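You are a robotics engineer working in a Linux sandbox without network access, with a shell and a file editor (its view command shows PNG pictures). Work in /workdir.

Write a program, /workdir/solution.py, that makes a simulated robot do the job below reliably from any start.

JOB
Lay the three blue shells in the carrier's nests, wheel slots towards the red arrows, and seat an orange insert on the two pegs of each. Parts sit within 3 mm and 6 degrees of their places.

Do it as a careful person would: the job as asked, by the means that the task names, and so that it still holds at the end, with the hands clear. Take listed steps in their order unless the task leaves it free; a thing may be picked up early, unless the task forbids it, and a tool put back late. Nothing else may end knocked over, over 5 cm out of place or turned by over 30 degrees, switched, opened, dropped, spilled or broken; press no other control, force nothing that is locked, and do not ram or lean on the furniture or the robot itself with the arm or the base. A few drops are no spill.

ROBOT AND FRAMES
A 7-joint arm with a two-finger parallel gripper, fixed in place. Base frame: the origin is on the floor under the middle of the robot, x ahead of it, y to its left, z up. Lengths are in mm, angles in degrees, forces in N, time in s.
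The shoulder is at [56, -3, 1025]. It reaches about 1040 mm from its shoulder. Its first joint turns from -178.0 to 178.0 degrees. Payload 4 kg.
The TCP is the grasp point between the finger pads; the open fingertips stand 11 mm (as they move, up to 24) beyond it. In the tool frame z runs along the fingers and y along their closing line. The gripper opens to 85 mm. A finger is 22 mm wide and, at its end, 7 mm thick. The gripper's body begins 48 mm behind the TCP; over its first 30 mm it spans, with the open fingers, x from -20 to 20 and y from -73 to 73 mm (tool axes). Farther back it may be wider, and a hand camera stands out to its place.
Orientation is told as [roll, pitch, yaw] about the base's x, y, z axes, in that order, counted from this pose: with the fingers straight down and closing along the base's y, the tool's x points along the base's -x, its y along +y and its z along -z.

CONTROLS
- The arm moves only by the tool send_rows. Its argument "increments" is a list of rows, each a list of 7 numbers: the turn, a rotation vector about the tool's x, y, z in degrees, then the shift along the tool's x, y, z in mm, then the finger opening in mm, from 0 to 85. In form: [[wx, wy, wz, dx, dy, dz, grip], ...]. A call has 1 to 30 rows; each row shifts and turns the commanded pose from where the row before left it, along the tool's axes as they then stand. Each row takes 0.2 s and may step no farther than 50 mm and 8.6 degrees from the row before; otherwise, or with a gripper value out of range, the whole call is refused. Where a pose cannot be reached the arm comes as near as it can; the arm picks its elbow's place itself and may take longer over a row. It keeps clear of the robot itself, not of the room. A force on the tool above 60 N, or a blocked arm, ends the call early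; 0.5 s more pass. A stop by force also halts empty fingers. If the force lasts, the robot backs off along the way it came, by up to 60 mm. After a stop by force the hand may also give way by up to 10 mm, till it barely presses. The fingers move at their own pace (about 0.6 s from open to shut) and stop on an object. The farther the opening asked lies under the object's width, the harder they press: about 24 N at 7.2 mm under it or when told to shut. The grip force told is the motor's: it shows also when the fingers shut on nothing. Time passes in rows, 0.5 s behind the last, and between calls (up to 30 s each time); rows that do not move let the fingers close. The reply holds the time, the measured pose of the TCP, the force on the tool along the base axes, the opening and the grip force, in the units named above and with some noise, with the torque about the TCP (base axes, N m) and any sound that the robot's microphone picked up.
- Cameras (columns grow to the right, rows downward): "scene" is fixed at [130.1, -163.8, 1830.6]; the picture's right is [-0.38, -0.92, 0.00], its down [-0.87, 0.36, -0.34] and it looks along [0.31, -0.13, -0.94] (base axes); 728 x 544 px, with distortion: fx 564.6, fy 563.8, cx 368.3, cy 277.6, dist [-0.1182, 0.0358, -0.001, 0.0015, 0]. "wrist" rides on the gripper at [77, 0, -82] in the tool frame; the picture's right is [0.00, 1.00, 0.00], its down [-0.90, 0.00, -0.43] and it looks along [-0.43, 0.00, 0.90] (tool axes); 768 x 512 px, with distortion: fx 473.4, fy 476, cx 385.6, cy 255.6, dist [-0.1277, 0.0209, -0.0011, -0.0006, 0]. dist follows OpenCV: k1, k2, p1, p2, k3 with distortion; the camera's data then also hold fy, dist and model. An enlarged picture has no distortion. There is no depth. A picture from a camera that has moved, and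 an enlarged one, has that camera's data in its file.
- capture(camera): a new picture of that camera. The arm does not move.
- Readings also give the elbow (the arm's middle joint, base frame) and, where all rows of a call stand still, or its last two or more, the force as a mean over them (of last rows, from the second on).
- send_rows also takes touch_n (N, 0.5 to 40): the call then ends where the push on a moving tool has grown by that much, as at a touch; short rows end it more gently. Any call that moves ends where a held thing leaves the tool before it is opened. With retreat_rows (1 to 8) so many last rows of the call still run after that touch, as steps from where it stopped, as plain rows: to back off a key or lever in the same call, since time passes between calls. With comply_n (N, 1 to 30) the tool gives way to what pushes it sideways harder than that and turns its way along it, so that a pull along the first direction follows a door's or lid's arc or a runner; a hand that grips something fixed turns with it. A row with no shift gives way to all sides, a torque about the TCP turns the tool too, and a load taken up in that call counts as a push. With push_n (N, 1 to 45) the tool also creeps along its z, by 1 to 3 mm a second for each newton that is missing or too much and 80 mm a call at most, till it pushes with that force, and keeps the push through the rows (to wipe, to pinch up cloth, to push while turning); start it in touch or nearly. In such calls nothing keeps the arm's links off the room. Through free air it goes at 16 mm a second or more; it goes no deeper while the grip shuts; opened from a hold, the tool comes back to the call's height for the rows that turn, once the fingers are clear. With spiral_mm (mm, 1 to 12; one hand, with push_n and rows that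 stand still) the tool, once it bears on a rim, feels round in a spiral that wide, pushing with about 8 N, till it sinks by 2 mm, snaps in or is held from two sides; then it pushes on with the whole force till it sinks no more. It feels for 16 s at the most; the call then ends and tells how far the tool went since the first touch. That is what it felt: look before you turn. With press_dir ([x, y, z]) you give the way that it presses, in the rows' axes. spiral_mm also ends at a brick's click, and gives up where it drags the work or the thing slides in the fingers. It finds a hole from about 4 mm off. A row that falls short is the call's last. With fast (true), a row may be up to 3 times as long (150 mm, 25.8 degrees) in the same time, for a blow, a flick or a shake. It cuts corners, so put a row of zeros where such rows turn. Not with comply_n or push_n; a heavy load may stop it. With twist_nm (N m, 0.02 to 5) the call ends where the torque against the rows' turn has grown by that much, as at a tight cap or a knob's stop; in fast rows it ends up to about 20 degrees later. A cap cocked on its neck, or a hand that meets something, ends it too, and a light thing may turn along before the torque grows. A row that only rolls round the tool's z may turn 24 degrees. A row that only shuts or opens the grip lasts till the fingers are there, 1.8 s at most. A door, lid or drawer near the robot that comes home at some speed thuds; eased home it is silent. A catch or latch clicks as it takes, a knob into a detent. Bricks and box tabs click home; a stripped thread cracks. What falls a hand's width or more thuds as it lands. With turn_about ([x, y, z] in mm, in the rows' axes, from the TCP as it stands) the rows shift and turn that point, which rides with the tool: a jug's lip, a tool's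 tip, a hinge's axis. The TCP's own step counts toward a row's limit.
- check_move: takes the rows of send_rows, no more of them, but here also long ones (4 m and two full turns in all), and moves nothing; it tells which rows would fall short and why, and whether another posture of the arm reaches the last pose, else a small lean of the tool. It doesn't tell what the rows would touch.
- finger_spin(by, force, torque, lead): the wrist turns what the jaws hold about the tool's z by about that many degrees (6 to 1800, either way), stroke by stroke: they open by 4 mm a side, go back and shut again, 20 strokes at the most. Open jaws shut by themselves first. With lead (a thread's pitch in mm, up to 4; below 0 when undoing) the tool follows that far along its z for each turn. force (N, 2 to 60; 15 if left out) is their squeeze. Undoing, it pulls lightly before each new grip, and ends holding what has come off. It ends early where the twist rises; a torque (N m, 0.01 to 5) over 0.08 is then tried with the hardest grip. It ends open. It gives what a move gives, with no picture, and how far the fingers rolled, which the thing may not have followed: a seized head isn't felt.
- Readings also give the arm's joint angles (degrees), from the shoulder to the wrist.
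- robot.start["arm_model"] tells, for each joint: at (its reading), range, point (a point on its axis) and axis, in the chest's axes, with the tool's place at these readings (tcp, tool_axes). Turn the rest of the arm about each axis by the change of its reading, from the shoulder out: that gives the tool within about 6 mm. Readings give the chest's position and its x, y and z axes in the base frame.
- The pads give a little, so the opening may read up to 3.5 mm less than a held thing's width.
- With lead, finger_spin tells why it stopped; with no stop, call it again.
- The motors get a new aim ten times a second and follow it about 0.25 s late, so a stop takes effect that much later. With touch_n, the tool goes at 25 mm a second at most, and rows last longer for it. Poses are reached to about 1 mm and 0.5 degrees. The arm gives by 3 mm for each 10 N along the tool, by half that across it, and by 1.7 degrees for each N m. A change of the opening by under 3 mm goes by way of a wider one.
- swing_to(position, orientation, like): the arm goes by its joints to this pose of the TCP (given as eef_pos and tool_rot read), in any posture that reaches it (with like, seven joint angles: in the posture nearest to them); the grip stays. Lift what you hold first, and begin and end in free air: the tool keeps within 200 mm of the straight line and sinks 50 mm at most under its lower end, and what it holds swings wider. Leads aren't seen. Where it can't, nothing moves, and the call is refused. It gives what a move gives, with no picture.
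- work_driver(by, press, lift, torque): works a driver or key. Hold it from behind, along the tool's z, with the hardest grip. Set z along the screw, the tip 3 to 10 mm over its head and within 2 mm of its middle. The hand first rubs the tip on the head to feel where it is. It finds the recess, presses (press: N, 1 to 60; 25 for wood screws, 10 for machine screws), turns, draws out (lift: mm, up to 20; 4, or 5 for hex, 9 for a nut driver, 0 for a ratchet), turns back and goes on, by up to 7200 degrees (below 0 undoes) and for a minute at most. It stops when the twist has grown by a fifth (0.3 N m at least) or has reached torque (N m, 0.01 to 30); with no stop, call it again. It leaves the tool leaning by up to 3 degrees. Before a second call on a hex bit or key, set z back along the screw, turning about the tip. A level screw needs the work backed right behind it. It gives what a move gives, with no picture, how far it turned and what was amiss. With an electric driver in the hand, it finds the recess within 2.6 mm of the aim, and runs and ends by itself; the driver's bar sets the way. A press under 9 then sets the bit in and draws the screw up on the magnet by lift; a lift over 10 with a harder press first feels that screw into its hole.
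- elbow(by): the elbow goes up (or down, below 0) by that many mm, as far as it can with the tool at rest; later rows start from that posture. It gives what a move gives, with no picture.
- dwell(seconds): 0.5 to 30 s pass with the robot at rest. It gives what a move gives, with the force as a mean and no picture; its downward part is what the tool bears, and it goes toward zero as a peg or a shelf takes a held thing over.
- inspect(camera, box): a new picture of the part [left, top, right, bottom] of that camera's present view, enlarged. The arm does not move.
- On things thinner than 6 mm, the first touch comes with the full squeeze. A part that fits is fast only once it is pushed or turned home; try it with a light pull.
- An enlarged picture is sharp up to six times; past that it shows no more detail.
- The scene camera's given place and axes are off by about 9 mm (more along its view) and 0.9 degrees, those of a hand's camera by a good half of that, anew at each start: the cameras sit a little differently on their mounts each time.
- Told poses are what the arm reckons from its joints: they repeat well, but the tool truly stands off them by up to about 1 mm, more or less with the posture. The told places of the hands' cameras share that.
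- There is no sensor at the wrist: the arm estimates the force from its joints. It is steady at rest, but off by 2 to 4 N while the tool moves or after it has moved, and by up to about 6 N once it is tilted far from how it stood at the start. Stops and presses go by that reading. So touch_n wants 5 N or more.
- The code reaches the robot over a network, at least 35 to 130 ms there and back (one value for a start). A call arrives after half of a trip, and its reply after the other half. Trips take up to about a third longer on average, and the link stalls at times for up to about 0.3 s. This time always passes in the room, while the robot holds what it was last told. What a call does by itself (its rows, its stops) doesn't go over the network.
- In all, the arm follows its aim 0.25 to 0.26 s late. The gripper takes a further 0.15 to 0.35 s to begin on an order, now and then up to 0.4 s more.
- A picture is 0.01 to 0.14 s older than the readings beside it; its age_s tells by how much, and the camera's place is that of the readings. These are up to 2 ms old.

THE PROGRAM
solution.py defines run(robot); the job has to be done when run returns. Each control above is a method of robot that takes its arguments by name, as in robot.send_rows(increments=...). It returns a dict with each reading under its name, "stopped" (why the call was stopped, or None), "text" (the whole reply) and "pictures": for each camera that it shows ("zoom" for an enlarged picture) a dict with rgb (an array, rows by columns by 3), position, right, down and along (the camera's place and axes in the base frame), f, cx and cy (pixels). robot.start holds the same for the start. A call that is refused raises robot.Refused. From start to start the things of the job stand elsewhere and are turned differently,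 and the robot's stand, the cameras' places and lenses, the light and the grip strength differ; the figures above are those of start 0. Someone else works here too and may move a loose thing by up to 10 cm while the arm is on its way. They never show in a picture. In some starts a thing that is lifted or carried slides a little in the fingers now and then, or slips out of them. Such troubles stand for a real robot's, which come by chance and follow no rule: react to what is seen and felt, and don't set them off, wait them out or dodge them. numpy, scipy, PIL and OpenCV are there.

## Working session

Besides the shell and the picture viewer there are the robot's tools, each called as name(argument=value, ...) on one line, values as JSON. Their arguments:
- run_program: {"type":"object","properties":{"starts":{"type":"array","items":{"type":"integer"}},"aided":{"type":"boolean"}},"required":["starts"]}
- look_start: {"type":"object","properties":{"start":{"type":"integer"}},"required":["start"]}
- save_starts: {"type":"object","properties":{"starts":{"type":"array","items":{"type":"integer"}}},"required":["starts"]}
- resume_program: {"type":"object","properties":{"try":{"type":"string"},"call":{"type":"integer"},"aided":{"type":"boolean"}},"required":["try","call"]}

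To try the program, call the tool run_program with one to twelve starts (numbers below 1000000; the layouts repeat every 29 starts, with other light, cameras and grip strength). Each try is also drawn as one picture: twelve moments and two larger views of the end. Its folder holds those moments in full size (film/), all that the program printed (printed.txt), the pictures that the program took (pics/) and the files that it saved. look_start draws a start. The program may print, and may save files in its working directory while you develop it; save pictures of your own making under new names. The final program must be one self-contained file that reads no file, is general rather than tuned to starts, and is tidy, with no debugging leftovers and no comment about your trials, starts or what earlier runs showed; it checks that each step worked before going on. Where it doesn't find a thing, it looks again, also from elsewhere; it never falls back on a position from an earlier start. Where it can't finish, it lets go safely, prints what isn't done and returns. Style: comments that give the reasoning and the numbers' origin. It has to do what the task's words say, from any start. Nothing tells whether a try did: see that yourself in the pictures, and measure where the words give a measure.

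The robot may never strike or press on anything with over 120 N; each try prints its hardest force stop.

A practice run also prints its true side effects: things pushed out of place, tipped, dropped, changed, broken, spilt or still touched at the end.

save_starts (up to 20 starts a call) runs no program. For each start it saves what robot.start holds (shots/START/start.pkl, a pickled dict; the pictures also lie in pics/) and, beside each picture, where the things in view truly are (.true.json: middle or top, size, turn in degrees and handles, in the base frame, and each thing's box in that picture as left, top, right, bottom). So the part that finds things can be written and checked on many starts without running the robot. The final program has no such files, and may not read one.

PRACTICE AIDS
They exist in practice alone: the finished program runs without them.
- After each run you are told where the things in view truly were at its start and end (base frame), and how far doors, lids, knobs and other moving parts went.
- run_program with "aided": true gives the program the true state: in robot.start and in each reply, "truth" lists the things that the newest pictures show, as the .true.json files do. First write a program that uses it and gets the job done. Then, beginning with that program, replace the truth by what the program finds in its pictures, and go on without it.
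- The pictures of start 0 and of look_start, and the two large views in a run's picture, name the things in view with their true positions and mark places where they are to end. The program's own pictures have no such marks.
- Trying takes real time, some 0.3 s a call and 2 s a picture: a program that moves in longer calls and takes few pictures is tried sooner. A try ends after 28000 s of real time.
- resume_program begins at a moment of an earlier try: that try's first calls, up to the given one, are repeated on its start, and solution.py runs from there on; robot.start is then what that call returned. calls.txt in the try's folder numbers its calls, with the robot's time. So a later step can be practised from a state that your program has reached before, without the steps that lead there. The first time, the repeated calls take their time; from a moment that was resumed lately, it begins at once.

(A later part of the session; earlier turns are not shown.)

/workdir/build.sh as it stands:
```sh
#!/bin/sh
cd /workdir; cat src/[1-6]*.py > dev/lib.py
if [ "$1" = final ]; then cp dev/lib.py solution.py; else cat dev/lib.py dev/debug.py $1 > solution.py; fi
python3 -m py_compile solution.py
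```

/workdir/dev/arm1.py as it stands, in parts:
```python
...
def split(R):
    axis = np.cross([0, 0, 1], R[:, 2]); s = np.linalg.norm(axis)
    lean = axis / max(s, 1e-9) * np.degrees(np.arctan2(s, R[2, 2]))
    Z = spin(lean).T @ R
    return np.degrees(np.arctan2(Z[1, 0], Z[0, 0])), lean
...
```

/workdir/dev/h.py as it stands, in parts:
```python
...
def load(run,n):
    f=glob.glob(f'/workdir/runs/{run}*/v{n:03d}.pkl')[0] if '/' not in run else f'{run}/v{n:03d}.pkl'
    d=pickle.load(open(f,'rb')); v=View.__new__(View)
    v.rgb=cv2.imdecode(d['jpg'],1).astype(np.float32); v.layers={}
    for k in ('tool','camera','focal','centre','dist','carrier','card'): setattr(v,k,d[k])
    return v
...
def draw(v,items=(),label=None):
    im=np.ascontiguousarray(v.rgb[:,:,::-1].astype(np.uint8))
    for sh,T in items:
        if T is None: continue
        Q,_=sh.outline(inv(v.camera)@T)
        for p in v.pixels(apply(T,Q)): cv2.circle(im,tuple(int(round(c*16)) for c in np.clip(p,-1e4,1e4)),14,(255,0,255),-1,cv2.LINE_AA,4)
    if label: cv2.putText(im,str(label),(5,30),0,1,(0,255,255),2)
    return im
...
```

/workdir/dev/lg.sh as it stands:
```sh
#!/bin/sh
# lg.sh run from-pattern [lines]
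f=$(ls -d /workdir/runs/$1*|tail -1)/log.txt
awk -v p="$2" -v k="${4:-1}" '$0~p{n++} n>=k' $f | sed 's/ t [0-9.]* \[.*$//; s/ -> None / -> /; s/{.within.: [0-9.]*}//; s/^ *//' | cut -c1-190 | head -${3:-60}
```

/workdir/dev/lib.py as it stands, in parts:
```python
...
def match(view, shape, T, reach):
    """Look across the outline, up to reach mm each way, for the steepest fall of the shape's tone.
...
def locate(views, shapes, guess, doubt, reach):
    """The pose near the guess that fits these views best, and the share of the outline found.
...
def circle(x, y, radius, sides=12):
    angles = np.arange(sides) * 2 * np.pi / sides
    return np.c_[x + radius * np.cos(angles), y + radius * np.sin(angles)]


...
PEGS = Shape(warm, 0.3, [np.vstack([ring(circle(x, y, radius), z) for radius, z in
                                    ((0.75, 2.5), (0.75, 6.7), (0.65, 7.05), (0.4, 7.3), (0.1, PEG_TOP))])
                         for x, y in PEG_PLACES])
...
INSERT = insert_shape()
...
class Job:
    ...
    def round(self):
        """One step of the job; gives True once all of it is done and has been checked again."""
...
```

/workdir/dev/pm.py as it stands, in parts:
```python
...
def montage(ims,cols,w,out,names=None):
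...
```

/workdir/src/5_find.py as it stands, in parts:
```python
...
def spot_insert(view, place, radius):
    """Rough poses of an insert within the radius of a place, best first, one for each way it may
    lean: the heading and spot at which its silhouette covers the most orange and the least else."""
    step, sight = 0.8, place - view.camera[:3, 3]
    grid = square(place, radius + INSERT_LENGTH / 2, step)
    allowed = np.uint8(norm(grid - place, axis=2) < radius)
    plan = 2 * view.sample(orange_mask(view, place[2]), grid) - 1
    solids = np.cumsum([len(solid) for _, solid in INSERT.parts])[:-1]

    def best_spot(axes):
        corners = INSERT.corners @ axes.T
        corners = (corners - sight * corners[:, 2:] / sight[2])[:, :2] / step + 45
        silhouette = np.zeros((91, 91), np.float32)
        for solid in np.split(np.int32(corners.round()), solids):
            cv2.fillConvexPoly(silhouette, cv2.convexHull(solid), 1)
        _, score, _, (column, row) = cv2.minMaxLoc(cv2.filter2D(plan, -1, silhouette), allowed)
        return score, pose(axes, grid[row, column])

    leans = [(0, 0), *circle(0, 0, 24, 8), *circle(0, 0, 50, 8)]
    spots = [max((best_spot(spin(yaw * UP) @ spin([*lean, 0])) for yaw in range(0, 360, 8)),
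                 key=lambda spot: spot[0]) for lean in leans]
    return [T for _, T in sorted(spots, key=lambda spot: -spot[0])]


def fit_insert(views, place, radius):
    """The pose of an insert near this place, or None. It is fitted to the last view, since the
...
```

View /tmp/a.png

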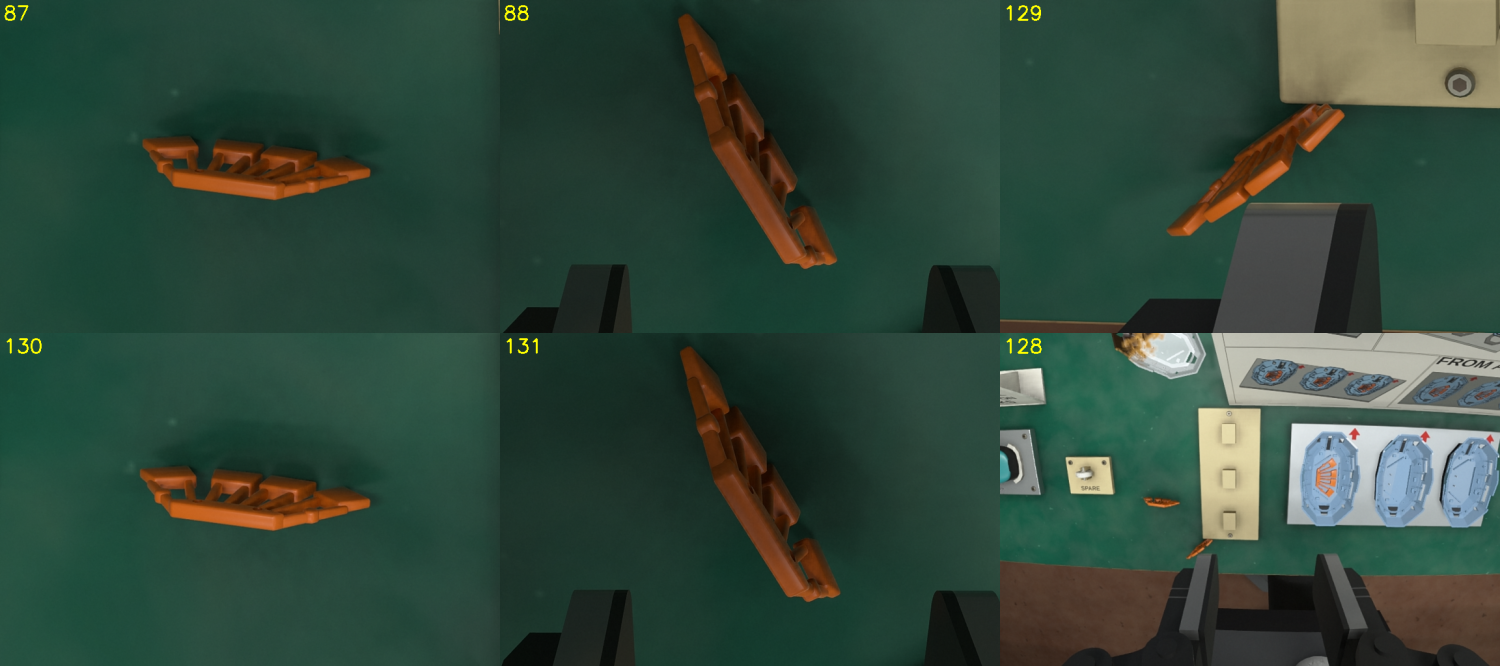

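```bash
cd /workdir; sed -n '238,288p;317,342p;394,412p;469,487p' runs/021_start63/log.txt | sed 's/ t [0-9.]* \[.*$//; s/ -> None / -> /; s/{.within.: [0-9.]*}//; s/^ *//' | cut -c1-180; cat runs/021_start75/printed.txt
```

```text
>> handle_insert  (-105.2 323.5 -10.5 y-95.6 t0.0,-0.4) v67 v66
free_spot  v66 [348.0, 248.8, 760.8] -> [412.0, 252.8, 759.3]
grip 37.80  -> 38.10 (32.1 187.8 338.6 y179.8 t2.0,-7.9) op 38.1 F [-1.3, -0.3, -1.3]
move (-105.2 323.5 76.0 y84.4 t0.0,0.0) 40  -> (-105.0 323.5 75.3 y84.4 t0.1,-0.3) op 38.1 F [0.1, -0.6, 0.2]
move (-105.2 323.5 56.3 y84.4 t0.0,0.0) 15  -> (-105.4 323.2 55.9 y84.4 t-0.2,0.3) op 38.1 F [0.3, -0.2, -0.1]
fit_insert [v67 v68] [348.0, 248.8, 760.8] 15 -> (-105.4 324.5 -11.9 y-95.6 t-0.2,0.1)
>> take  (-105.4 324.6 9.8 y84.4 t-0.2,0.1) 12 [24.30 29.80]
move (-105.4 324.7 21.8 y84.4 t-0.2,0.1) 10  -> (-105.6 325.1 22.1 y84.4 t0.2,-0.4) op 38.1 F [-0.6, 0.4, -1.1]
feel (-105.4 324.6 9.8 y84.4 t-0.2,0.1) 2.50  -> 2.32 (-104.8 325.4 11.9 y84.4 t-0.6,0.5) op 38.1 F [-0.2, -0.6, 1.1]
grip 0  -> 28.00 (-104.4 325.5 12.5 y84.4 t-0.5,0.2) op 28.0 F [1.9, -1.0, 1.9]
>> seat  (-455.5 77.5 -746.8 y179.7 t-0.1,-0.3) 0.00
>> bring_insert  (-25.8 1.0 61.2 y179.8 t-0.1,0.1)
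move (-104.4 325.5 45.8 y84.4 t-0.5,0.2) 20  -> (-105.3 325.8 44.8 y84.4 t-0.6,0.5) op 28.0 F [0.0, 0.0, -0.3]
move (-108.0 325.5 45.8 y84.4 t-0.5,0.2) 20  -> (-107.5 324.8 45.4 y84.4 t-0.6,0.5) op 28.0 F [-0.2, 1.3, 0.2]
move (-108.0 1.0 45.8 y179.8 t-0.1,0.1) 20  -> (-108.0 0.7 45.2 y180.0 t-0.1,-0.3) op 28.0 F [-0.7, -0.6, -0.5]
move (-108.0 1.0 61.2 y179.8 t-0.1,0.1) 20  -> (-108.9 1.3 61.5 y179.4 t0.1,0.2) op 28.0 F [0.3, 0.5, -1.2]
move (-25.8 1.0 61.2 y179.8 t-0.1,0.1) 20  -> (-25.5 1.6 61.1 y180.0 t-0.4,0.0) op 28.0 F [-0.7, 0.2, -1.3]
locate [v69] [PEGS] (-0.2 0.1 0.7 y-0.2 t-0.0,0.3) -> [(-0.1 -0.1 0.7 y-0.2 t-0.0,0.3) 1.00]
locate [v70] [INSERT] (-24.7 0.6 36.7 y0.0 t-0.3,0.3) -> [(-24.7 2.0 39.5 y-0.1 t11.2,-0.2) 0.90]
move (-0.7 1.0 33.8 y179.9 t-4.0,0.5) 10  -> (-0.5 0.6 33.5 y179.9 t-3.9,0.5) op 28.0 F [-0.1, -0.1, 0.1]
locate [v71] [INSERT] (0.1 -0.3 11.9 y-0.2 t7.7,0.3) -> [(0.3 -0.3 12.1 y-0.2 t7.6,-0.0) 0.90]
move (-0.7 0.9 30.2 y179.9 t-4.0,0.9) 2  -> (-0.6 0.8 29.7 y179.9 t-3.7,1.0) op 28.0 F [-0.5, 0.2, 0.0]
feel (-0.7 0.9 22.7 y179.9 t-4.0,0.9) 1  -> 5.74 (-0.6 1.9 28.3 y179.8 t-3.9,0.9) op 28.0 F [-0.2, 0.0, 0.8]
locate [v72] [INSERT] (0.0 1.0 6.9 y-0.3 t7.6,0.4) -> [(-0.1 1.0 6.8 y-0.3 t7.7,0.4) 0.88]
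push {'push_n': 10} (-0.6 1.4 27.8 y179.8 t-3.9,0.8) [-1.1, 1.7, 9.1] None []
locate [v73] [INSERT] (-0.0 0.5 6.3 y-0.3 t7.7,0.3) -> [(-0.0 0.5 6.3 y-0.3 t7.7,0.3) 0.89]
move (-0.7 0.9 33.7 y179.9 t-4.0,0.8) 10  -> (-1.0 1.0 34.2 y179.8 t-4.6,0.6) op 28.0 F [-0.1, -0.2, -1.4]
locate [v74] [INSERT] (-0.3 -0.1 12.7 y-0.3 t7.0,0.1) -> [(-0.3 -0.1 12.7 y-0.2 t7.0,0.1) 0.89]
move (-0.7 0.9 30.2 y179.9 t-4.0,0.8) 2  -> (-0.6 0.7 30.5 y179.8 t-3.9,0.9) op 28.0 F [-0.5, -0.2, -0.6]
feel (-0.7 0.9 22.7 y179.9 t-4.0,0.8) 1  -> 5.34 (-0.5 1.2 28.0 y179.8 t-4.2,0.2) op 28.0 F [-0.9, -0.3, 0.4]
locate [v75] [INSERT] (0.3 0.2 6.5 y-0.2 t7.4,-0.3) -> [(0.3 0.2 6.5 y-0.2 t7.4,-0.3) 0.89]
push {'push_n': 10, 'spiral_mm': 2} (0.2 0.8 27.9 y-179.2 t-3.9,0.1) [0.3, 4.2, 8.3] None ['the tool went since the first touch: [0.5, -0.4, 0.0]']
locate [v76] [INSERT] (1.0 -0.1 6.4 y0.8 t7.7,-0.1) -> [(1.0 -0.0 6.4 y0.8 t7.8,-0.1) 0.89]
move (-0.7 0.9 33.7 y179.8 t-4.0,0.8) 10  -> (-0.9 0.8 33.6 y179.6 t-3.9,0.4) op 28.0 F [-0.6, 0.0, -1.9]
locate [v77] [INSERT] (-0.2 -0.1 12.1 y-0.4 t7.8,-0.1) -> [(-0.2 -0.1 12.1 y-0.3 t7.7,-0.0) 0.89]
move (-0.7 0.9 30.2 y179.8 t-4.0,0.7) 2  -> (-1.5 0.8 29.9 y179.6 t-3.7,0.9) op 28.0 F [1.2, -0.1, 0.5]
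feel (-0.7 0.9 22.7 y179.8 t-4.0,0.7) 1  -> 5.42 (-0.8 0.7 28.1 y179.5 t-4.2,1.0) op 28.0 F [0.2, -0.5, 1.7]
locate [v78] [INSERT] (-0.3 -0.3 6.6 y-0.5 t7.4,0.6) -> [(-0.3 -0.3 6.6 y-0.4 t7.4,0.5) 0.90]
push {'push_n': 10, 'spiral_mm': 2} (-1.1 0.0 27.8 y178.9 t-4.1,0.4) [2.4, 3.0, 5.1] None ['the tool went since the first touch: [-0.1, -0.7, 0.1]']
locate [v79] [INSERT] (-0.3 -1.0 6.3 y-1.0 t7.5,-0.3) -> [(-0.4 -0.9 6.3 y-1.0 t7.6,-0.2) 0.89]
!! seat the insert did not go onto the pegs
>> recover 
grip 0  -> 28.00 (-1.2 0.1 27.8 y178.9 t-4.1,0.5) op 28.0 F [2.0, 3.1, 5.5]
>> put_down   (-41.2 327.1 9.8 y84.4 t0.0,0.0) 37.80
move (-1.2 0.1 76.0 y178.9 t-4.1,0.5) 15  -> (-1.2 -0.1 76.1 y179.0 t-4.1,0.5) op 28.0 F [-0.6, 0.7, -1.6]
move (-41.2 327.1 76.0 y84.4 t0.0,0.0) 25  -> (-41.3 326.7 76.4 y84.6 t-0.1,0.2) op 28.0 F [0.1, 0.0, -0.2]
move (-41.2 327.1 34.8 y84.4 t0.0,0.0) 15  -> (-41.1 327.1 34.0 y84.5 t-0.1,0.2) op 28.0 F [0.0, -0.2, 0.3]
feel (-41.2 327.1 6.8 y84.4 t0.0,0.0) 2.50  -> 12.18 (-40.7 327.7 18.9 y84.1 t-0.2,-0.3) op 4.0 F [0.4, -0.6, 1.0]
grip 37.80  -> 38.10 (-40.7 327.7 18.9 y84.1 t-0.2,-0.3) op 38.1 F [0.7, -0.3, 0.4]
grip 37.80  -> 38.10 (-40.7 327.8 18.9 y84.1 t-0.2,-0.3) op 38.1 F [0.7, 0.0, 0.4]
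>> check  -100.00
>> handle_insert  (58.3 234.3 7.7 y-89.1 t0.7,0.3) v90 v89
free_spot  v89 [512.0, 160.5, 779.0] -> [512.0, 256.5, 759.3]
grip 37.80  -> 38.10 (30.2 186.9 338.0 y179.9 t2.5,-8.4) op 38.1 F [-0.1, -0.5, -1.4]
move (58.3 234.3 76.0 y-89.1 t0.0,0.0) 40  -> (57.5 233.3 75.6 y-89.3 t-0.2,0.1) op 38.1 F [-0.1, -0.6, -0.5]
fit_insert [v90 v91] [512.0, 160.5, 779.0] 15 -> (58.0 234.5 6.1 y-89.0 t0.4,-0.1)
>> take  (58.0 234.3 27.9 y-89.0 t0.4,-0.1) 12 [24.30 29.80]
move (58.0 234.2 39.9 y-89.0 t0.4,-0.1) 10  -> (58.7 234.4 40.1 y-88.9 t0.3,-0.1) op 38.1 F [1.4, -0.8, 0.6]
feel (58.0 234.3 27.9 y-89.0 t0.4,-0.1) 2.50  -> 0.32 (58.0 234.6 28.0 y-88.9 t0.3,-0.1) op 38.1 F [-0.5, 0.4, -0.1]
grip 0  -> 28.00 (58.1 234.4 28.0 y-88.9 t0.3,-0.1) op 28.0 F [-0.5, 0.2, -0.4]
>> seat  (-454.6 76.7 -749.4 y-0.2 t0.0,-0.0) 0.00
>> bring_insert  (24.7 -0.8 58.5 y-0.4 t-0.3,0.2)
move (58.1 234.4 45.8 y-88.9 t0.3,-0.1) 20  -> (57.6 234.3 45.8 y-88.9 t0.3,-0.1) op 28.0 F [0.5, 0.0, -1.5]
move (-108.0 234.4 45.8 y-88.9 t0.3,-0.1) 20  -> (-107.8 234.8 45.9 y-88.9 t0.3,-0.1) op 28.0 F [0.0, -0.8, -0.4]
move (-108.0 -0.8 45.8 y-0.4 t-0.3,0.2) 20  -> (-108.1 -1.0 44.7 y-0.5 t0.1,0.2) op 28.0 F [0.6, 1.5, -0.3]
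move (-108.0 -0.8 58.5 y-0.4 t-0.3,0.2) 20  -> (-108.4 -0.8 58.2 y-0.4 t-0.4,0.4) op 28.0 F [-1.6, -0.1, -0.6]
move (24.7 -0.8 58.5 y-0.4 t-0.3,0.2) 20  -> (24.9 -0.1 59.0 y-0.5 t-0.2,-0.2) op 28.0 F [-1.0, -1.0, 0.6]
locate [v92] [PEGS] (-0.5 -1.0 0.8 y-0.6 t-0.3,0.3) -> [(-0.4 -1.6 0.8 y-0.5 t-0.3,0.3) 1.00]
locate [v93] [INSERT] (25.0 -0.3 37.1 y-0.6 t-0.2,-0.1) -> [(20.5 -0.3 41.3 y-0.8 t29.1,0.6) 0.32]
!! seat the held insert is not where it was
>> recover 
grip 0  -> 28.00 (24.9 -0.2 59.3 y-0.5 t-0.2,-0.2) op 28.0 F [-1.0, -1.0, 0.9]
>> put_down   (58.8 330.3 9.8 y-89.0 t0.0,0.0) 37.80
move (24.9 -0.2 76.0 y-0.5 t-0.2,-0.2) 15  -> (25.3 -0.3 75.5 y-0.4 t-0.2,-0.2) op 28.0 F [0.4, 0.2, -1.4]
move (-35.8 -0.4 75.5 y-0.4 t-0.2,-0.2) 25  -> (-36.3 -1.0 76.3 y-0.4 t-0.4,0.2) op 28.0 F [0.3, -0.4, -0.2]
!! move the arm was stopped: stopped in row 30: the held thing left the tool; the commanded pose is now the measured one
>> recover 
>> take  (11.9 329.5 9.7 y-18.0 t-0.2,0.1) 12 [24.30 29.80]
move (11.9 329.5 21.7 y-18.0 t-0.2,0.1) 10  -> (12.2 330.2 21.9 y-18.0 t-0.4,0.1) op 38.1 F [1.2, -0.5, -0.8]
feel (11.9 329.5 9.7 y-18.0 t-0.2,0.1) 2.50  -> 1.89 (12.4 329.8 11.5 y-18.0 t-0.0,-0.1) op 38.1 F [0.8, -1.0, 2.0]
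grip 0  -> 28.00 (12.5 329.5 12.2 y-17.9 t0.1,-0.1) op 28.0 F [-0.5, -1.6, 5.3]
>> seat  (-455.1 76.4 -747.0 y179.8 t-0.3,0.1) 0.00
>> bring_insert  (-25.7 -0.5 61.2 y179.5 t-0.6,0.5)
move (12.5 329.5 45.8 y-17.9 t0.1,-0.1) 20  -> (12.8 329.5 45.3 y-18.0 t-0.0,-0.1) op 28.0 F [-0.5, -0.1, -1.7]
move (-108.0 329.5 45.8 y-17.9 t0.1,-0.1) 20  -> (-107.6 329.3 46.6 y-18.0 t-0.0,-0.1) op 28.0 F [0.2, -0.4, -0.2]
move (-108.0 -0.5 45.8 y179.5 t-0.6,0.5) 20  -> (-107.2 -0.8 44.6 y179.6 t-0.4,0.6) op 28.0 F [-1.2, -0.3, -0.6]
move (-108.0 -0.5 61.2 y179.5 t-0.6,0.5) 20  -> (-107.9 -0.3 61.9 y179.7 t-0.9,0.5) op 28.0 F [-0.1, -1.2, -1.0]
move (-25.7 -0.5 61.2 y179.5 t-0.6,0.5) 20  -> (-25.8 -0.3 60.6 y179.7 t-0.4,0.5) op 28.0 F [-0.9, 0.2, -0.1]
locate [v107] [PEGS] (-0.5 -0.9 0.8 y-0.5 t-0.3,0.4) -> [(-0.3 -1.2 0.8 y-0.5 t-0.3,0.4) 1.00]
locate [v108] [INSERT] (-25.4 -0.2 36.4 y-0.4 t-0.1,0.4) -> [(-34.0 -0.7 27.0 y7.1 t1.3,11.7) 0.31]
!! seat the held insert is not where it was
>> recover 
grip 0  -> 28.00 (-26.0 -0.3 60.7 y179.7 t-0.4,0.5) op 28.0 F [-0.7, 0.2, -0.2]
>> put_down   (59.9 380.8 9.8 y-18.0 t0.0,0.0) 37.80
move (-26.0 -0.3 76.0 y179.7 t-0.4,0.5) 15  -> (-25.9 -0.6 75.9 y179.7 t-0.4,0.5) op 28.0 F [0.3, -1.1, -1.1]
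move (59.9 380.8 76.0 y-18.0 t0.0,0.0) 25  -> (61.7 380.3 75.6 y-18.5 t0.1,0.1) op 28.0 F [0.1, -0.6, 0.0]
>> handle_insert  (-105.6 274.3 -6.2 y129.4 t0.3,-18.1) v125 v124
free_spot  v124 [347.9, 199.6, 765.1] -> [347.9, 275.6, 759.3]
grip 37.80  -> 38.10 (31.8 188.0 338.3 y-179.9 t1.9,-8.1) op 38.1 F [-1.0, -0.2, -0.8]
move (-105.6 274.3 76.0 y-50.6 t0.0,0.0) 40  -> (-105.3 274.9 75.4 y-50.4 t0.1,-0.3) op 38.1 F [-0.9, -1.1, 0.9]
move (-105.6 274.3 60.5 y-50.6 t0.0,0.0) 15  -> (-104.8 274.5 61.0 y-50.8 t-0.1,0.3) op 38.1 F [-1.2, -0.8, 0.0]
fit_insert [v125 v126] [347.9, 199.6, 765.1] 15 -> (-105.1 275.0 -6.6 y129.9 t0.2,-19.6)
>> lay_flat  (-105.1 275.0 -6.6 y129.9 t0.2,-19.6) [[13 0 0] 90] (-105.1 350.3 -12.0 y129.9 t0.0,0.0)
grip 36.49  -> 36.80 (-104.9 274.4 61.0 y-50.8 t-0.1,0.3) op 36.8 F [-0.8, -0.9, 0.5]
move (-104.9 274.4 76.0 y-50.8 t-0.1,0.3) 15  -> (-105.6 273.9 76.0 y-50.9 t-0.1,0.3) op 36.8 F [-0.5, 0.3, -1.3]
move (-113.2 284.8 76.0 y-50.1 t0.0,0.0) 40  -> (-113.7 285.0 76.7 y-50.1 t-0.0,-0.1) op 36.8 F [0.1, -0.4, -0.3]
move (-113.2 284.8 55.1 y-50.1 t0.0,0.0) 15  -> (-113.4 284.7 54.7 y-50.1 t0.1,-0.1) op 36.8 F [0.2, -0.3, 1.1]
locate [v127] [INSERT] (-105.1 275.0 -6.6 y129.9 t0.2,-19.6) -> [(-105.0 274.8 -7.0 y129.7 t-0.4,-18.9) 0.93]
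>> take  (-113.2 284.8 10.1 y-50.1 t0.0,0.0) 25 [20.49 57.30]
move (-113.2 284.8 35.1 y-50.1 t0.0,0.0) 10  -> (-113.2 285.0 34.8 y-49.7 t0.0,0.0) op 36.8 F [0.1, 0.2, 0.2]
feel (-113.2 284.8 10.1 y-50.1 t0.0,0.0) 2.50  -> 1.59 (-112.8 285.3 11.5 y-50.2 t-0.1,-0.1) op 36.8 F [-0.7, -0.4, 1.2]
grip 0  -> 4.00 (-113.8 285.1 12.8 y-50.3 t-0.1,0.1) op 4.0 F [-2.5, -1.2, 3.9]
grip 36.49  -> 36.80 (-114.0 284.9 12.8 y-50.2 t0.0,0.0) op 36.8 F [-0.3, -0.3, 0.5]
!! take the fingers did not close on the part as they should
>> recover 
Setback: the arm was stopped: stopped in row 15: the held thing left the tool; the commanded pose is now the measured one
Setback: the held insert is not where it was
Setback: the insert did not go onto the pegs
Done: three shells lie in the nests, each with an insert seated on its pegs.
```

```bash
cd /workdir/dev; cat > t10.py <<'E'
from h import *
for f in sorted(glob.glob('/workdir/runs/0[12][0-9]*/log.txt')):
    L=open(f).read().split('\n'); z=None
    for i,l in enumerate(L):
        if l.startswith('>> take'): tk=i
        if '[PEGS]' in l:
            n=[x for x in L[i+1:i+3] if '[INSERT]' in x]
            if not n: continue
            a=[[float(q) for q in re.findall(r'-?[\d.]+',s)] for s in re.findall(r'\((.*?)\)',n[0])]
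            t=[float(q) for q in re.findall(r'-?[\d.]+',re.findall(r'\((.*?)\)',L[tk])[0])]
            g=[x for x in L[tk:tk+5] if 'grip 0' in x][0]
            d=np.array(a[1])-a[0]
            if t[2]<22 or abs(d[4])>3 or abs(d[2])>1.2: print(f[14:25],'take z',t[2],d.round(1),n[0][-6:],re.search(r'\) op.*?\]',g)[0])
E
python3 t10.py
```

```text
Traceback (most recent call last):
  File "/workdir/dev/t10.py", line 10, in <module>
    t=[float(q) for q in re.findall(r'-?[\d.]+',re.findall(r'\((.*?)\)',L[tk])[0])]
                                                ~~~~~~~~~~~~~~~~~~~~~~~~~~~~~~^^^
IndexError: list index out of range
```

```bash
cd /workdir/dev; sed -i "s#runs/0\[12\]\[0-9\]\*#runs/0[12][0-9]*#; s#        if '\[PEGS\]' in l:#        if '[PEGS]' in l and int(f[14:17])>=14:#" t10.py; python3 t10.py; ./lg.sh 021_start75 '>> handle_insert' 75 2
```

```text
>> handle_insert  (-4.3 234.7 6.8 y-93.0 t0.8,0.6) v52 v51
free_spot  v51 [499.4, 109.9, 778.3] -> [499.4, 205.9, 759.5]
grip 37.80  -> 38.10 (-8.3 186.6 338.3 y179.8 t2.1,-14.5) op 38.1 F [0.9, -2.5, 1.3]
move (-4.3 234.7 76.0 y87.0 t0.0,0.0) 40  -> (-3.1 235.4 75.0 y86.9 t-0.0,-0.2) op 38.1 F [-1.5, 0.5, -0.6]
fit_insert [v52 v53] [499.4, 109.9, 778.3] 15 -> (-3.9 234.6 6.3 y-93.0 t-0.6,0.0)
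>> take  (-3.9 234.9 28.1 y87.0 t-0.6,0.0) 12 [24.30 29.80]
move (-3.9 235.0 40.1 y87.0 t-0.6,0.0) 10  -> (-3.5 235.1 40.2 y87.0 t-0.6,0.1) op 38.1 F [-1.5, 0.6, 0.8]
feel (-3.9 234.9 28.1 y87.0 t-0.6,0.0) 2.50  -> 0.26 (-3.8 234.8 28.3 y87.0 t-0.6,0.1) op 38.1 F [-1.7, -1.2, 0.3]
grip 0  -> 28.00 (-4.1 234.9 28.6 y87.0 t-0.3,-0.3) op 28.0 F [-1.1, 0.7, 0.5]
>> seat  (-504.1 126.5 -749.2 y179.8 t0.3,0.3) 0.00
>> bring_insert  (-24.9 -0.3 59.1 y180.0 t0.3,0.5)
move (-4.1 234.9 45.8 y87.0 t-0.3,-0.3) 20  -> (-3.4 235.1 45.4 y87.1 t-0.6,-0.1) op 28.0 F [-0.2, 0.2, -1.4]
move (-108.0 234.9 45.8 y87.0 t-0.3,-0.3) 20  -> (-107.7 235.0 45.4 y87.1 t-0.5,-0.2) op 28.0 F [-0.5, -0.4, -2.2]
move (-108.0 -0.3 45.8 y180.0 t0.3,0.5) 20  -> (-108.9 -0.4 45.1 y179.5 t0.6,0.4) op 28.0 F [-1.6, 0.4, -1.7]
move (-108.0 -0.3 59.1 y180.0 t0.3,0.5) 20  -> (-108.0 0.3 58.7 y180.0 t0.6,0.4) op 28.0 F [-0.6, -0.6, -1.0]
move (-24.9 -0.3 59.1 y180.0 t0.3,0.5) 20  -> (-25.4 -0.2 58.7 y-179.5 t-0.1,0.5) op 28.0 F [-0.4, 0.0, 0.4]
locate [v54] [PEGS] (-0.1 0.0 0.6 y-0.0 t0.1,0.2) -> [(0.2 -0.3 0.6 y-0.0 t0.1,0.2) 1.00]
locate [v55] [INSERT] (-25.5 -0.2 36.4 y0.5 t-0.4,0.2) -> [(-26.2 0.2 36.3 y14.1 t-6.2,3.6) 0.32]
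!! seat the held insert is not where it was
>> recover 
grip 0  -> 28.00 (-25.1 -0.1 59.0 y-179.5 t-0.1,0.5) op 28.0 F [0.1, 0.1, -1.6]
>> put_down   (-3.9 330.7 9.8 y87.0 t0.0,0.0) 37.80
move (-25.1 -0.1 76.0 y-179.5 t-0.1,0.5) 15  -> (-25.3 -0.0 75.8 y-179.5 t-0.1,0.5) op 28.0 F [-0.2, -1.2, -0.8]
move (-3.9 330.7 76.0 y87.0 t0.0,0.0) 25  -> (-4.4 330.4 75.9 y86.6 t0.1,0.2) op 28.0 F [-0.6, -1.5, -0.4]
move (-3.9 330.7 34.8 y87.0 t0.0,0.0) 15  -> (-3.4 331.0 35.0 y87.1 t-0.2,-0.3) op 28.0 F [-1.5, -1.6, 1.3]
feel (-3.9 330.7 6.8 y87.0 t0.0,0.0) 2.50  -> 5.76 (-4.3 330.5 12.5 y87.1 t0.2,-0.0) op 28.0 F [-1.1, -1.6, -0.6]
grip 37.80  -> 38.10 (-4.2 330.5 12.5 y87.1 t0.2,-0.0) op 38.1 F [-0.8, -1.1, -1.1]
grip 37.80  -> 38.10 (-4.2 330.5 12.5 y87.1 t0.2,-0.0) op 38.1 F [-1.1, -1.4, -1.2]
>> check  0.00
move (-4.2 330.5 76.0 y87.1 t0.2,-0.0) 15  -> (-4.0 331.2 76.0 y87.1 t0.2,-0.0) op 38.1 F [-0.9, -0.3, 0.3]
move (-25.0 0.0 76.0 y180.0 t0.0,0.0) 40  -> (-26.3 -0.8 75.6 y180.0 t0.1,0.1) op 38.1 F [0.8, 0.6, -1.4]
locate [v56] [SHELL] (0.0 0.0 0.0 y-0.0 t0.0,0.0) -> [(-0.2 0.2 0.1 y-0.0 t0.2,0.3) 0.80]
locate [v57] [INSERT] (-0.2 0.2 2.1 y-0.0 t0.2,0.3) -> [(-0.2 0.2 2.1 y-0.0 t0.2,0.3) 0.00]
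>> check  -100.00
move (-25.0 -100.0 76.0 y180.0 t0.0,0.0) 40  -> (-24.8 -99.8 77.3 y180.0 t-0.1,-0.1) op 38.1 F [-0.5, -1.8, 0.4]
locate [v58] [SHELL] (0.0 -100.0 0.0 y-0.0 t0.0,0.0) -> [(-0.2 -100.3 0.8 y0.0 t-0.2,0.1) 0.79]
locate [v59] [INSERT] (-0.2 -100.3 2.8 y0.0 t-0.2,0.1) -> [(-0.2 -100.3 2.8 y0.0 t-0.2,0.1) 0.00]
>> check  100.00
move (-25.0 100.0 76.0 y180.0 t0.0,0.0) 40  -> (-24.7 100.6 76.0 y179.9 t-0.2,-0.1) op 38.1 F [0.5, 0.5, -1.9]
locate [v60] [SHELL] (0.0 100.0 0.0 y-0.0 t0.0,0.0) -> [(0.4 100.7 0.7 y-0.4 t0.1,0.3) 0.80]
locate [v61] [INSERT] (0.4 100.7 2.7 y-0.4 t0.1,0.3) -> [(0.7 100.5 2.7 y0.1 t0.0,-0.3) 0.99]
move (-24.8 100.6 96.0 y179.9 t-0.2,-0.1) 15  -> (-24.4 100.5 95.5 y180.0 t-0.1,-0.1) op 38.1 F [-0.3, -0.3, -0.9]
>> insert_round 
move (-8.4 187.6 338.3 y180.0 t2.1,-14.6) 40  -> (-7.9 187.2 338.8 y179.8 t2.2,-14.4) op 38.1 F [0.3, 0.1, -0.6]
fit_insert [v63] [501.1, 208.0, 774.5] 27.65 -> (-4.2 336.4 -11.8 y-93.0 t0.7,-0.4)
>> handle_insert  (-4.2 336.4 -11.8 y-93.0 t0.7,-0.4) v63 v62
free_spot  v62 [499.2, 211.6, 759.7] -> [435.2, 223.6, 759.5]
grip 37.80  -> 38.10 (-7.9 186.9 338.3 y179.8 t2.2,-14.4) op 38.1 F [-0.6, 0.0, 0.3]
move (-4.2 336.4 76.0 y87.0 t0.0,0.0) 40  -> (-4.0 336.2 75.4 y87.2 t-0.3,-0.3) op 38.1 F [-0.5, -1.1, 0.6]
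move (-4.2 336.4 54.9 y87.0 t0.0,0.0) 15  -> (-4.6 336.6 55.3 y87.2 t0.2,-0.0) op 38.1 F [-0.6, 0.2, 0.5]
fit_insert [v63 v64] [499.2, 211.6, 759.7] 15 -> (-3.9 336.5 -11.8 y-92.9 t-0.3,0.1)
>> take  (-3.8 336.6 9.9 y87.1 t-0.3,0.1) 12 [24.30 29.80]
move (-3.8 336.7 21.9 y87.1 t-0.3,0.1) 10  -> (-3.8 336.2 21.9 y86.8 t-0.5,0.2) op 38.1 F [-1.2, 1.7, -0.7]
feel (-3.8 336.6 9.9 y87.1 t-0.3,0.1) 2.50  -> 1.81 (-3.5 336.8 11.7 y87.3 t-0.5,0.2) op 38.1 F [-0.6, -1.4, 1.3]
grip 0  -> 28.00 (-2.8 336.7 12.5 y87.2 t-0.4,0.0) op 28.0 F [1.4, -1.3, 3.7]
>> seat  (-504.2 127.7 -747.2 y179.8 t0.1,-0.0) 0.00
>> bring_insert  (-24.9 1.0 60.5 y-180.0 t0.2,0.2)
move (-2.8 336.7 45.8 y87.2 t-0.4,0.0) 20  -> (-3.9 337.3 44.5 y87.3 t-0.5,0.2) op 28.0 F [-0.3, 0.2, -2.1]
move (-108.0 336.7 45.8 y87.2 t-0.4,0.0) 20  -> (-107.1 336.7 46.5 y87.3 t-0.5,0.2) op 28.0 F [0.1, 1.3, -1.6]
move (-108.0 1.0 45.8 y-180.0 t0.2,0.2) 20  -> (-107.9 1.8 45.9 y-179.9 t0.3,0.1) op 28.0 F [-1.2, 0.2, -0.1]
move (-108.0 1.0 60.5 y-180.0 t0.2,0.2) 20  -> (-107.4 0.9 61.1 y-179.9 t0.1,0.6) op 28.0 F [-1.0, -1.7, -1.0]
move (-24.9 1.0 60.5 y-180.0 t0.2,0.2) 20  -> (-25.4 1.1 60.2 y-179.9 t0.4,0.0) op 28.0 F [-0.8, -0.1, -1.5]
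locate [v65] [PEGS] (-0.2 0.2 0.1 y-0.0 t0.2,0.3) -> [(-0.1 -0.3 0.1 y-0.0 t0.2,0.3) 1.00]
locate [v66] [INSERT] (-25.4 0.2 35.9 y0.0 t0.3,0.0) -> [(-25.0 1.4 39.1 y1.0 t8.6,-2.2) 0.88]
move (0.4 0.9 33.4 y179.2 t-3.8,2.6) 10  -> (0.4 1.5 32.9 y179.1 t-3.9,2.7) op 28.0 F [-0.7, 0.2, -1.3]
locate [v67] [INSERT] (-0.1 0.3 11.8 y-0.1 t4.3,0.3) -> [(0.1 0.3 12.1 y-0.1 t4.3,-0.0) 0.90]
move (0.3 0.9 29.6 y179.2 t-3.8,3.0) 2  -> (0.4 1.1 29.9 y179.1 t-3.6,3.3) op 27.5 F [0.4, 1.2, 1.0]
feel (0.3 0.9 22.1 y179.2 t-3.8,3.0) 1  -> 6.49 (0.1 1.4 28.6 y179.1 t-3.9,2.9) op 27.5 F [-2.8, 0.0, 0.7]
locate [v68] [INSERT] (-0.3 0.2 7.8 y-0.1 t4.3,0.2) -> [(-0.4 0.2 7.7 y-0.2 t4.3,0.2) 0.91]
push {'push_n': 10} (0.5 1.4 27.7 y179.2 t-3.9,2.7) [-3.9, 2.7, 9.3] None []
locate [v69] [INSERT] (0.1 0.2 6.8 y-0.1 t4.3,-0.0) -> [(0.1 0.2 6.8 y-0.1 t4.3,-0.0) 0.90]
move (0.3 0.9 33.2 y179.2 t-3.8,3.0) 10  -> (0.3 1.5 33.1 y179.2 t-4.1,3.1) op 27.5 F [-1.6, -0.4, -0.9]
locate [v70] [INSERT] (-0.2 0.2 12.2 y-0.1 t4.2,0.4) -> [(-0.2 0.2 12.2 y-0.1 t4.2,0.4) 0.91]
move (0.3 0.9 29.6 y179.3 t-3.8,3.0) 2  -> (0.6 1.7 29.8 y179.1 t-4.3,3.2) op 27.5 F [-1.4, -0.3, -2.2]
feel (0.3 0.9 22.1 y179.3 t-3.8,3.0) 1  -> 6.69 (-0.0 1.6 28.8 y179.2 t-3.7,2.9) op 27.5 F [-2.4, -1.4, 0.4]Traceback (most recent call last):
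  File "/workdir/dev/t10.py", line 10, in <module>
    t=[float(q) for q in re.findall(r'-?[\d.]+',re.findall(r'\((.*?)\)',L[tk])[0])]
                                                ~~~~~~~~~~~~~~~~~~~~~~~~~~~~~~^^^
IndexError: list index out of range
```

```bash
cd /workdir/dev; sed -i "s#>=14:#>=14 and '(' in L[tk]:#; s#L=open(f).read().split('\\\\n'); z=None#L=open(f).read().split('\\\\n'); tk=0#" t10.py; python3 t10.py
```

```text
015_start0/ take z 6.8 [-0.8  0.3 -1.5 -0.5 -0.1  1.3]  0.89] ) op 27.9 F [1.3, -0.6, 1.1]
015_start0/ take z -11.8 [-0.7  0.2 -0.3 -0.2 -0.2  0.8]  0.93] ) op 27.9 F [-1.8, -1.2, 7.1]
015_start0/ take z 6.1 [ 0.2  0.4 -0.7  0.1 -0.1 -0.6]  0.90] ) op 27.9 F [-1.4, 0.2, 0.6]
015_start33 take z -11.8 [-0.2  0.4  0.2  0.   3.4  0.2]  0.94] ) op 28.0 F [0.6, 0.7, 3.7]
015_start33 take z 6.6 [ 0.1 -0.1 -0.7  0.  -0.2 -1.1]  0.91] ) op 28.0 F [-0.4, 2.1, 1.1]
015_start33 take z -11.7 [-0.2 -0.1 -0.1  0.1  0.4  1. ]  0.91] ) op 28.0 F [0.3, 1.9, 4.3]
015_start43 take z 6.3 [ 0.  -0.1 -0.5 -0.1 -0.6  0.7]  0.88] ) op 28.0 F [0.6, 1.7, 0.0]
015_start43 take z -11.8 [ 0.2 -0.6  0.2  0.3  0.   3.4]  0.89] ) op 28.0 F [-2.2, -0.6, 4.0]
015_start43 take z 6.3 [ 0.2 -0.1 -0.5  0.5  0.1  1.4]  0.90] ) op 28.0 F [-0.3, 1.4, 1.5]
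015_start43 take z -12.3 [ 0.1 -0.7  1.5  0.8  3.4  1.5]  0.90] ) op 28.0 F [1.3, -0.9, 2.1]
016_start59 take z 6.5 [-0.5  0.  -1.1  0.  -0.3  1.1]  0.90] ) op 28.0 F [0.5, 0.6, 0.9]
016_start59 take z 6.4 [-0.2  0.1 -0.7  0.  -0.2  1. ]  0.92] ) op 28.0 F [1.8, -1.5, 4.0]
016_start59 take z 6.3 [ 0.5 -0.3 -0.4  0.4 -0.8 -0.6]  0.90] ) op 28.0 F [2.5, -1.8, 2.3]
016_start60 take z 6.3 [-0.2  0.2 -0.8  0.  -0.5  0.9]  0.89] ) op 28.0 F [1.7, -0.7, 1.2]
016_start60 take z 6.3 [-0.5  0.  -1.  -0.1 -0.2  1. ]  0.90] ) op 28.0 F [0.4, -0.3, -0.2]
016_start60 take z 6.2 [-0.1 -0.1 -0.9  1.1 -4.1  9.5]  0.40] ) op 28.0 F [0.3, 0.3, 2.3]
016_start60 take z 6.3 [ 0.  -1.1 -0.6  0.2 -0.4 -0.6]  0.88] ) op 28.0 F [-2.5, 2.0, 2.2]
016_start61 take z 6.7 [-2.6  0.6 -0.9 12.9 -5.3  2.1]  0.32] ) op 28.1 F [1.1, -1.8, 1.6]
016_start61 take z 6.1 [-0.6 -0.2 -0.7 -0.1  0.   0.8]  0.88] ) op 28.1 F [1.4, 0.1, 1.2]
016_start63 take z 6.4 [-0.2 -0.1 -0.8  0.  -0.2  0.9]  0.89] ) op 28.0 F [1.1, 0.0, 0.3]
016_start63 take z 6.2 [ 0.   0.2 -0.3  0.1 -0.3 -0.5]  0.89] ) op 28.0 F [-1.2, -0.9, -1.5]
016_start64 take z 6.8 [-0.2 -0.1 -0.9  0.2 -0.5  3.4]  0.87] ) op 27.9 F [0.9, 0.5, 1.5]
016_start64 take z 6.7 [-0.8 -0.1 -1.4  0.1 -0.3  1.3]  0.86] ) op 27.9 F [1.2, 0.7, 1.2]
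016_start64 take z 6.6 [ 1.2 -0.3 -0.9  0.1  0.   1.3]  0.86] ) op 27.9 F [-0.1, 0.5, 0.5]
016_start65 take z 6.3 [-3.1 -0.3 -0.6 -0.4 -0.8  1.3]  0.90] ) op 27.9 F [3.3, -0.4, -0.5]
016_start65 take z 6.7 [-0.7 -0.6 -0.7  0.1 -0.8  1.1]  0.93] ) op 27.9 F [1.5, 2.2, -0.5]
016_start65 take z 6.2 [ 0.3  0.  -0.6  0.2 -0.1 -1. ]  0.90] ) op 27.9 F [0.4, -0.7, -0.9]
017_start0/ take z 10.1 [-0.4  0.3 -0.7 -0.3 -0.1  0.8]  0.89] ) op 27.9 F [-0.9, -0.3, 6.3]
017_start0/ take z 10.0 [-0.4  0.3 -0.2 -0.1  0.2  0.6]  0.88] ) op 27.9 F [-1.2, 0.4, 6.9]
018_start0/ take z 10.0 [-0.3  0.5  0.6 -0.3  2.   0.4]  0.90] ) op 27.9 F [-0.3, 0.8, 3.7]
018_start0/ take z 9.7 [ 0.5  0.5  2.1  0.1  9.4 -0.1]  0.88] ) op 27.9 F [0.3, 1.7, 4.9]
019_start68 take z 10.0 [-0.2  0.1 -0.6  0.4  0.2  0.6]  0.90] ) op 28.1 F [-1.9, -0.4, 7.4]
019_start68 take z 9.7 [-0.5 -0.2  1.4  0.5  3.2  1.7]  0.92] ) op 28.1 F [-1.1, 0.6, 4.5]
019_start71 take z 9.9 [-0.7 -0.2 -0.3 -0.1  0.1  0.6]  0.89] ) op 28.1 F [-1.1, 0.1, 5.1]
019_start71 take z 9.7 [ 0.8 -1.3  2.   1.   3.3  4.4]  0.95] ) op 28.1 F [0.4, -0.6, 3.4]
019_start73 take z 9.9 [-0.1 -0.1  0.9  0.2  2.   0.5]  0.94] ) op 28.1 F [-1.3, -1.1, 5.5]
020_start68 take z 9.6 [-0.2  0.1  0.9 -0.1 -0.5  0.5]  0.89] ) op 28.1 F [-0.2, -0.1, 3.5]
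020_start68 take z 9.4 [ 0.6 -0.6  0.3  0.5  1.5  0.1]  0.93] ) op 28.1 F [-0.6, 0.5, 6.0]
020_start69 take z 10.0 [-0.6  0.4  0.8  0.  -3.1  0.8]  0.89] ) op 28.0 F [1.4, -0.6, 3.0]
020_start69 take z 9.5 [-0.2 -0.4  0.5 13.1 -3.2  2.4]  0.33] ) op 28.0 F [2.0, 0.6, 2.5]
020_start69 take z 9.6 [-0.2 -1.3 -0.4  0.2 -0.6  0.6]  0.88] ) op 28.0 F [0.3, 2.1, 6.3]
020_start70 take z 10.0 [-0.7 -0.4 -0.1  0.2  1.2  0.6]  0.85] ) op 28.1 F [-0.4, 1.6, 5.4]
021_start61 take z 10.0 [-0.5  0.  -0.9  0.8  0.5  0.9]  0.90] ) op 28.1 F [2.3, 0.5, 5.2]
021_start63 take z 9.8 [ 0.   1.4  2.8 -0.1 11.5 -0.5]  0.90] ) op 28.0 F [1.9, -1.0, 1.9]
021_start63 take z 27.9 [-4.5  0.   4.2 -0.2 29.3  0.7]  0.32] ) op 28.0 F [-0.5, 0.2, -0.4]
021_start63 take z 9.7 [-8.6 -0.5 -9.4  7.5  1.4 11.3]  0.31] ) op 28.0 F [-0.5, -1.6, 5.3]
021_start66 take z 9.9 [-0.5 -0.4 -0.4  0.1 -0.3  0.1]  0.90] ) op 27.9 F [-0.5, 0.3, 5.9]
021_start67 take z 10.2 [-0.3  1.6 -0.8 -0.6  0.1  0.7]  0.90] ) op 28.0 F [-1.1, 1.7, 2.7]
021_start75 take z 28.1 [-0.7  0.4 -0.1 13.6 -5.8  3.4]  0.32] ) op 28.0 F [-1.1, 0.7, 0.5]
021_start75 take z 9.9 [ 0.4  1.2  3.2  1.   8.3 -2.2]  0.88] ) op 28.0 F [1.4, -1.3, 3.7]
021_start75 take z 9.9 [-0.3 -0.4 -0.2 -0.1 -0.1  0.7]  0.89] ) op 28.0 F [-1.9, -1.8, 2.6]
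021_start76 take z 28.4 [-0.6 -0.4 -1.3 -0.1 -0.5  1.4]  0.89] ) op 28.1 F [-1.6, 0.4, 1.6]
021_start77 take z 10.3 [-0.2  0.5 -0.7 -0.6  0.   0.8]  0.89] ) op 28.1 F [0.2, 0.3, 4.2]
021_start78 take z 10.0 [-2.4 -0.6 -2.3 -0.8 11.8 10.7]  0.22] ) op 28.1 F [0.6, 3.0, 5.5]
021_start78 take z 9.9 [-12.1  -0.8 -12.4   2.4 -27.    7.4]  0.31] ) op 28.1 F [1.6, -1.2, 4.1]
021_start78 take z 9.7 [-0.8  0.   0.2  0.5 -1.1  0.8]  0.89] ) op 28.1 F [-0.9, 2.6, 6.7]
```

```bash
cd /workdir; cp -r src dev/src_v3; python3 - <<'E'
import re
def sub(f,a,b):
    s=open(f).read(); assert s.count(a)==1,(f,a,s.count(a)); open(f,'w').write(s.replace(a,b))
sub('src/5_find.py','''    leans = [(0, 0), *circle(0, 0, 24, 8), *circle(0, 0, 50, 8)]
''','''    # It may lie flat, lean any way on something, or stand on either of its long edges.
    leans = [(0, 0), *circle(0, 0, 24, 8), *circle(0, 0, 50, 8), (72, 0), (-72, 0), (90, 0), (-90, 0)]
''')
E
./build.sh; cd dev; grep -n 'fit_insert' ../runs/021_start63/log.txt | sed -n '5,8p;17,24p' | cut -c1-170
cat > t11.py <<'E'
from h import *
L=[l for l in open('/workdir/runs/021_start63/log.txt') if 'fit_insert' in l]
ims=[]
for l in L:
    m=re.match(r'\s*fit_insert \[(.*?)\] (\[.*?\]) ([\d.]+) -> (.*)',l)
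    ns=[int(x[1:]) for x in m[1].split()]
    if ns[-1] not in (87,88,129,130,131,133,134,135,136): continue
    vs=[load('021_start63',n) for n in ns]; C=vs[0].carrier
    t=time.time(); T=fit_insert(vs,np.array(eval(m[2])),float(m[3]))
    print(ns,None if T is None else ((inv(C)@T)[:3,3],(inv(C)@T)[2,:3]),None if T is None else locate(vs[-1:],[INSERT],T,[.1]*6,1)[1],round(time.time()-t,1))
    ims.append(draw(vs[-1],[(INSERT,T)],ns))
montage(ims,3,500,'/tmp/a.png')
E
python3 t11.py
```

```text
202:    fit_insert [v58] [447.5, 251.2, 774.3] 27.65 -> (-8.4 328.7 -10.7 y-102.5 t0.2,-0.9)
208:    fit_insert [v58 v59] [444.7, 254.5, 760.6] 15 -> (-9.0 329.5 -11.8 y-102.2 t-0.3,0.2)
237:    fit_insert [v67] [353.7, 245.6, 774.3] 27.65 -> (-105.2 323.5 -10.5 y-95.6 t0.0,-0.4)
243:    fit_insert [v67 v68] [348.0, 248.8, 760.8] 15 -> (-105.4 324.5 -11.9 y-95.6 t-0.2,0.1)
433:    fit_insert [v116] [518.0, 299.7, 774.3] 27.65 -> (64.1 378.1 -10.4 y162.2 t-0.5,0.2)
439:    fit_insert [v116 v117] [516.9, 304.4, 760.9] 15 -> (64.8 379.1 -12.2 y162.1 t-0.2,0.1)
468:    fit_insert [v125] [350.4, 198.7, 774.3] 27.65 -> (-105.6 274.3 -6.2 y129.4 t0.3,-18.1)
474:    fit_insert [v125 v126] [347.9, 199.6, 765.1] 15 -> (-105.1 275.0 -6.6 y129.9 t0.2,-19.6)
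491:    fit_insert [v129] [341.4, 206.5, 774.3] 27.65 -> None
492:    fit_insert [v130] [412.2, 259.2, 774.3] 27.65 -> (-38.7 336.9 -0.1 y54.1 t8.0,-52.9)
498:    fit_insert [v130 v131] [414.4, 262.5, 771.2] 15 -> None
504:    fit_insert [v133] [342.0, 206.2, 774.3] 27.65 -> None
[87] (array([-37.79, 335.41,   3.  ]), array([ 0.05,  1.  , -0.01])) 0.8507936507936508 1.7
[87, 88] (array([-37.27, 336.05,   3.01]), array([ 0.05,  1.  , -0.01])) 0.9026548672566371 1.7
[129] (array([-107.76,  280.74,    4.44]), array([-0.14, -0.99, -0.02])) 0.8947368421052632 1.7
[130] (array([-37.26, 335.68,   3.27]), array([ 0.05,  1.  , -0.01])) 0.873015873015873 1.8
[130, 131] (array([-36.62, 336.14,   2.52]), array([ 0.05,  1.  , -0.01])) 0.8951965065502183 1.7
[133] (array([-107.23,  280.24,    4.44]), array([-0.15, -0.99, -0.02])) 0.8894230769230769 1.6
[134] None None 1.7
[135] (array([-36.71, 335.42,   3.12]), array([ 0.05,  1.  , -0.01])) 0.8634920634920635 1.7
[135, 136] (array([-36.7 , 336.37,   2.71]), array([ 0.05,  1.  , -0.01])) 0.9017857142857143 1.7
```

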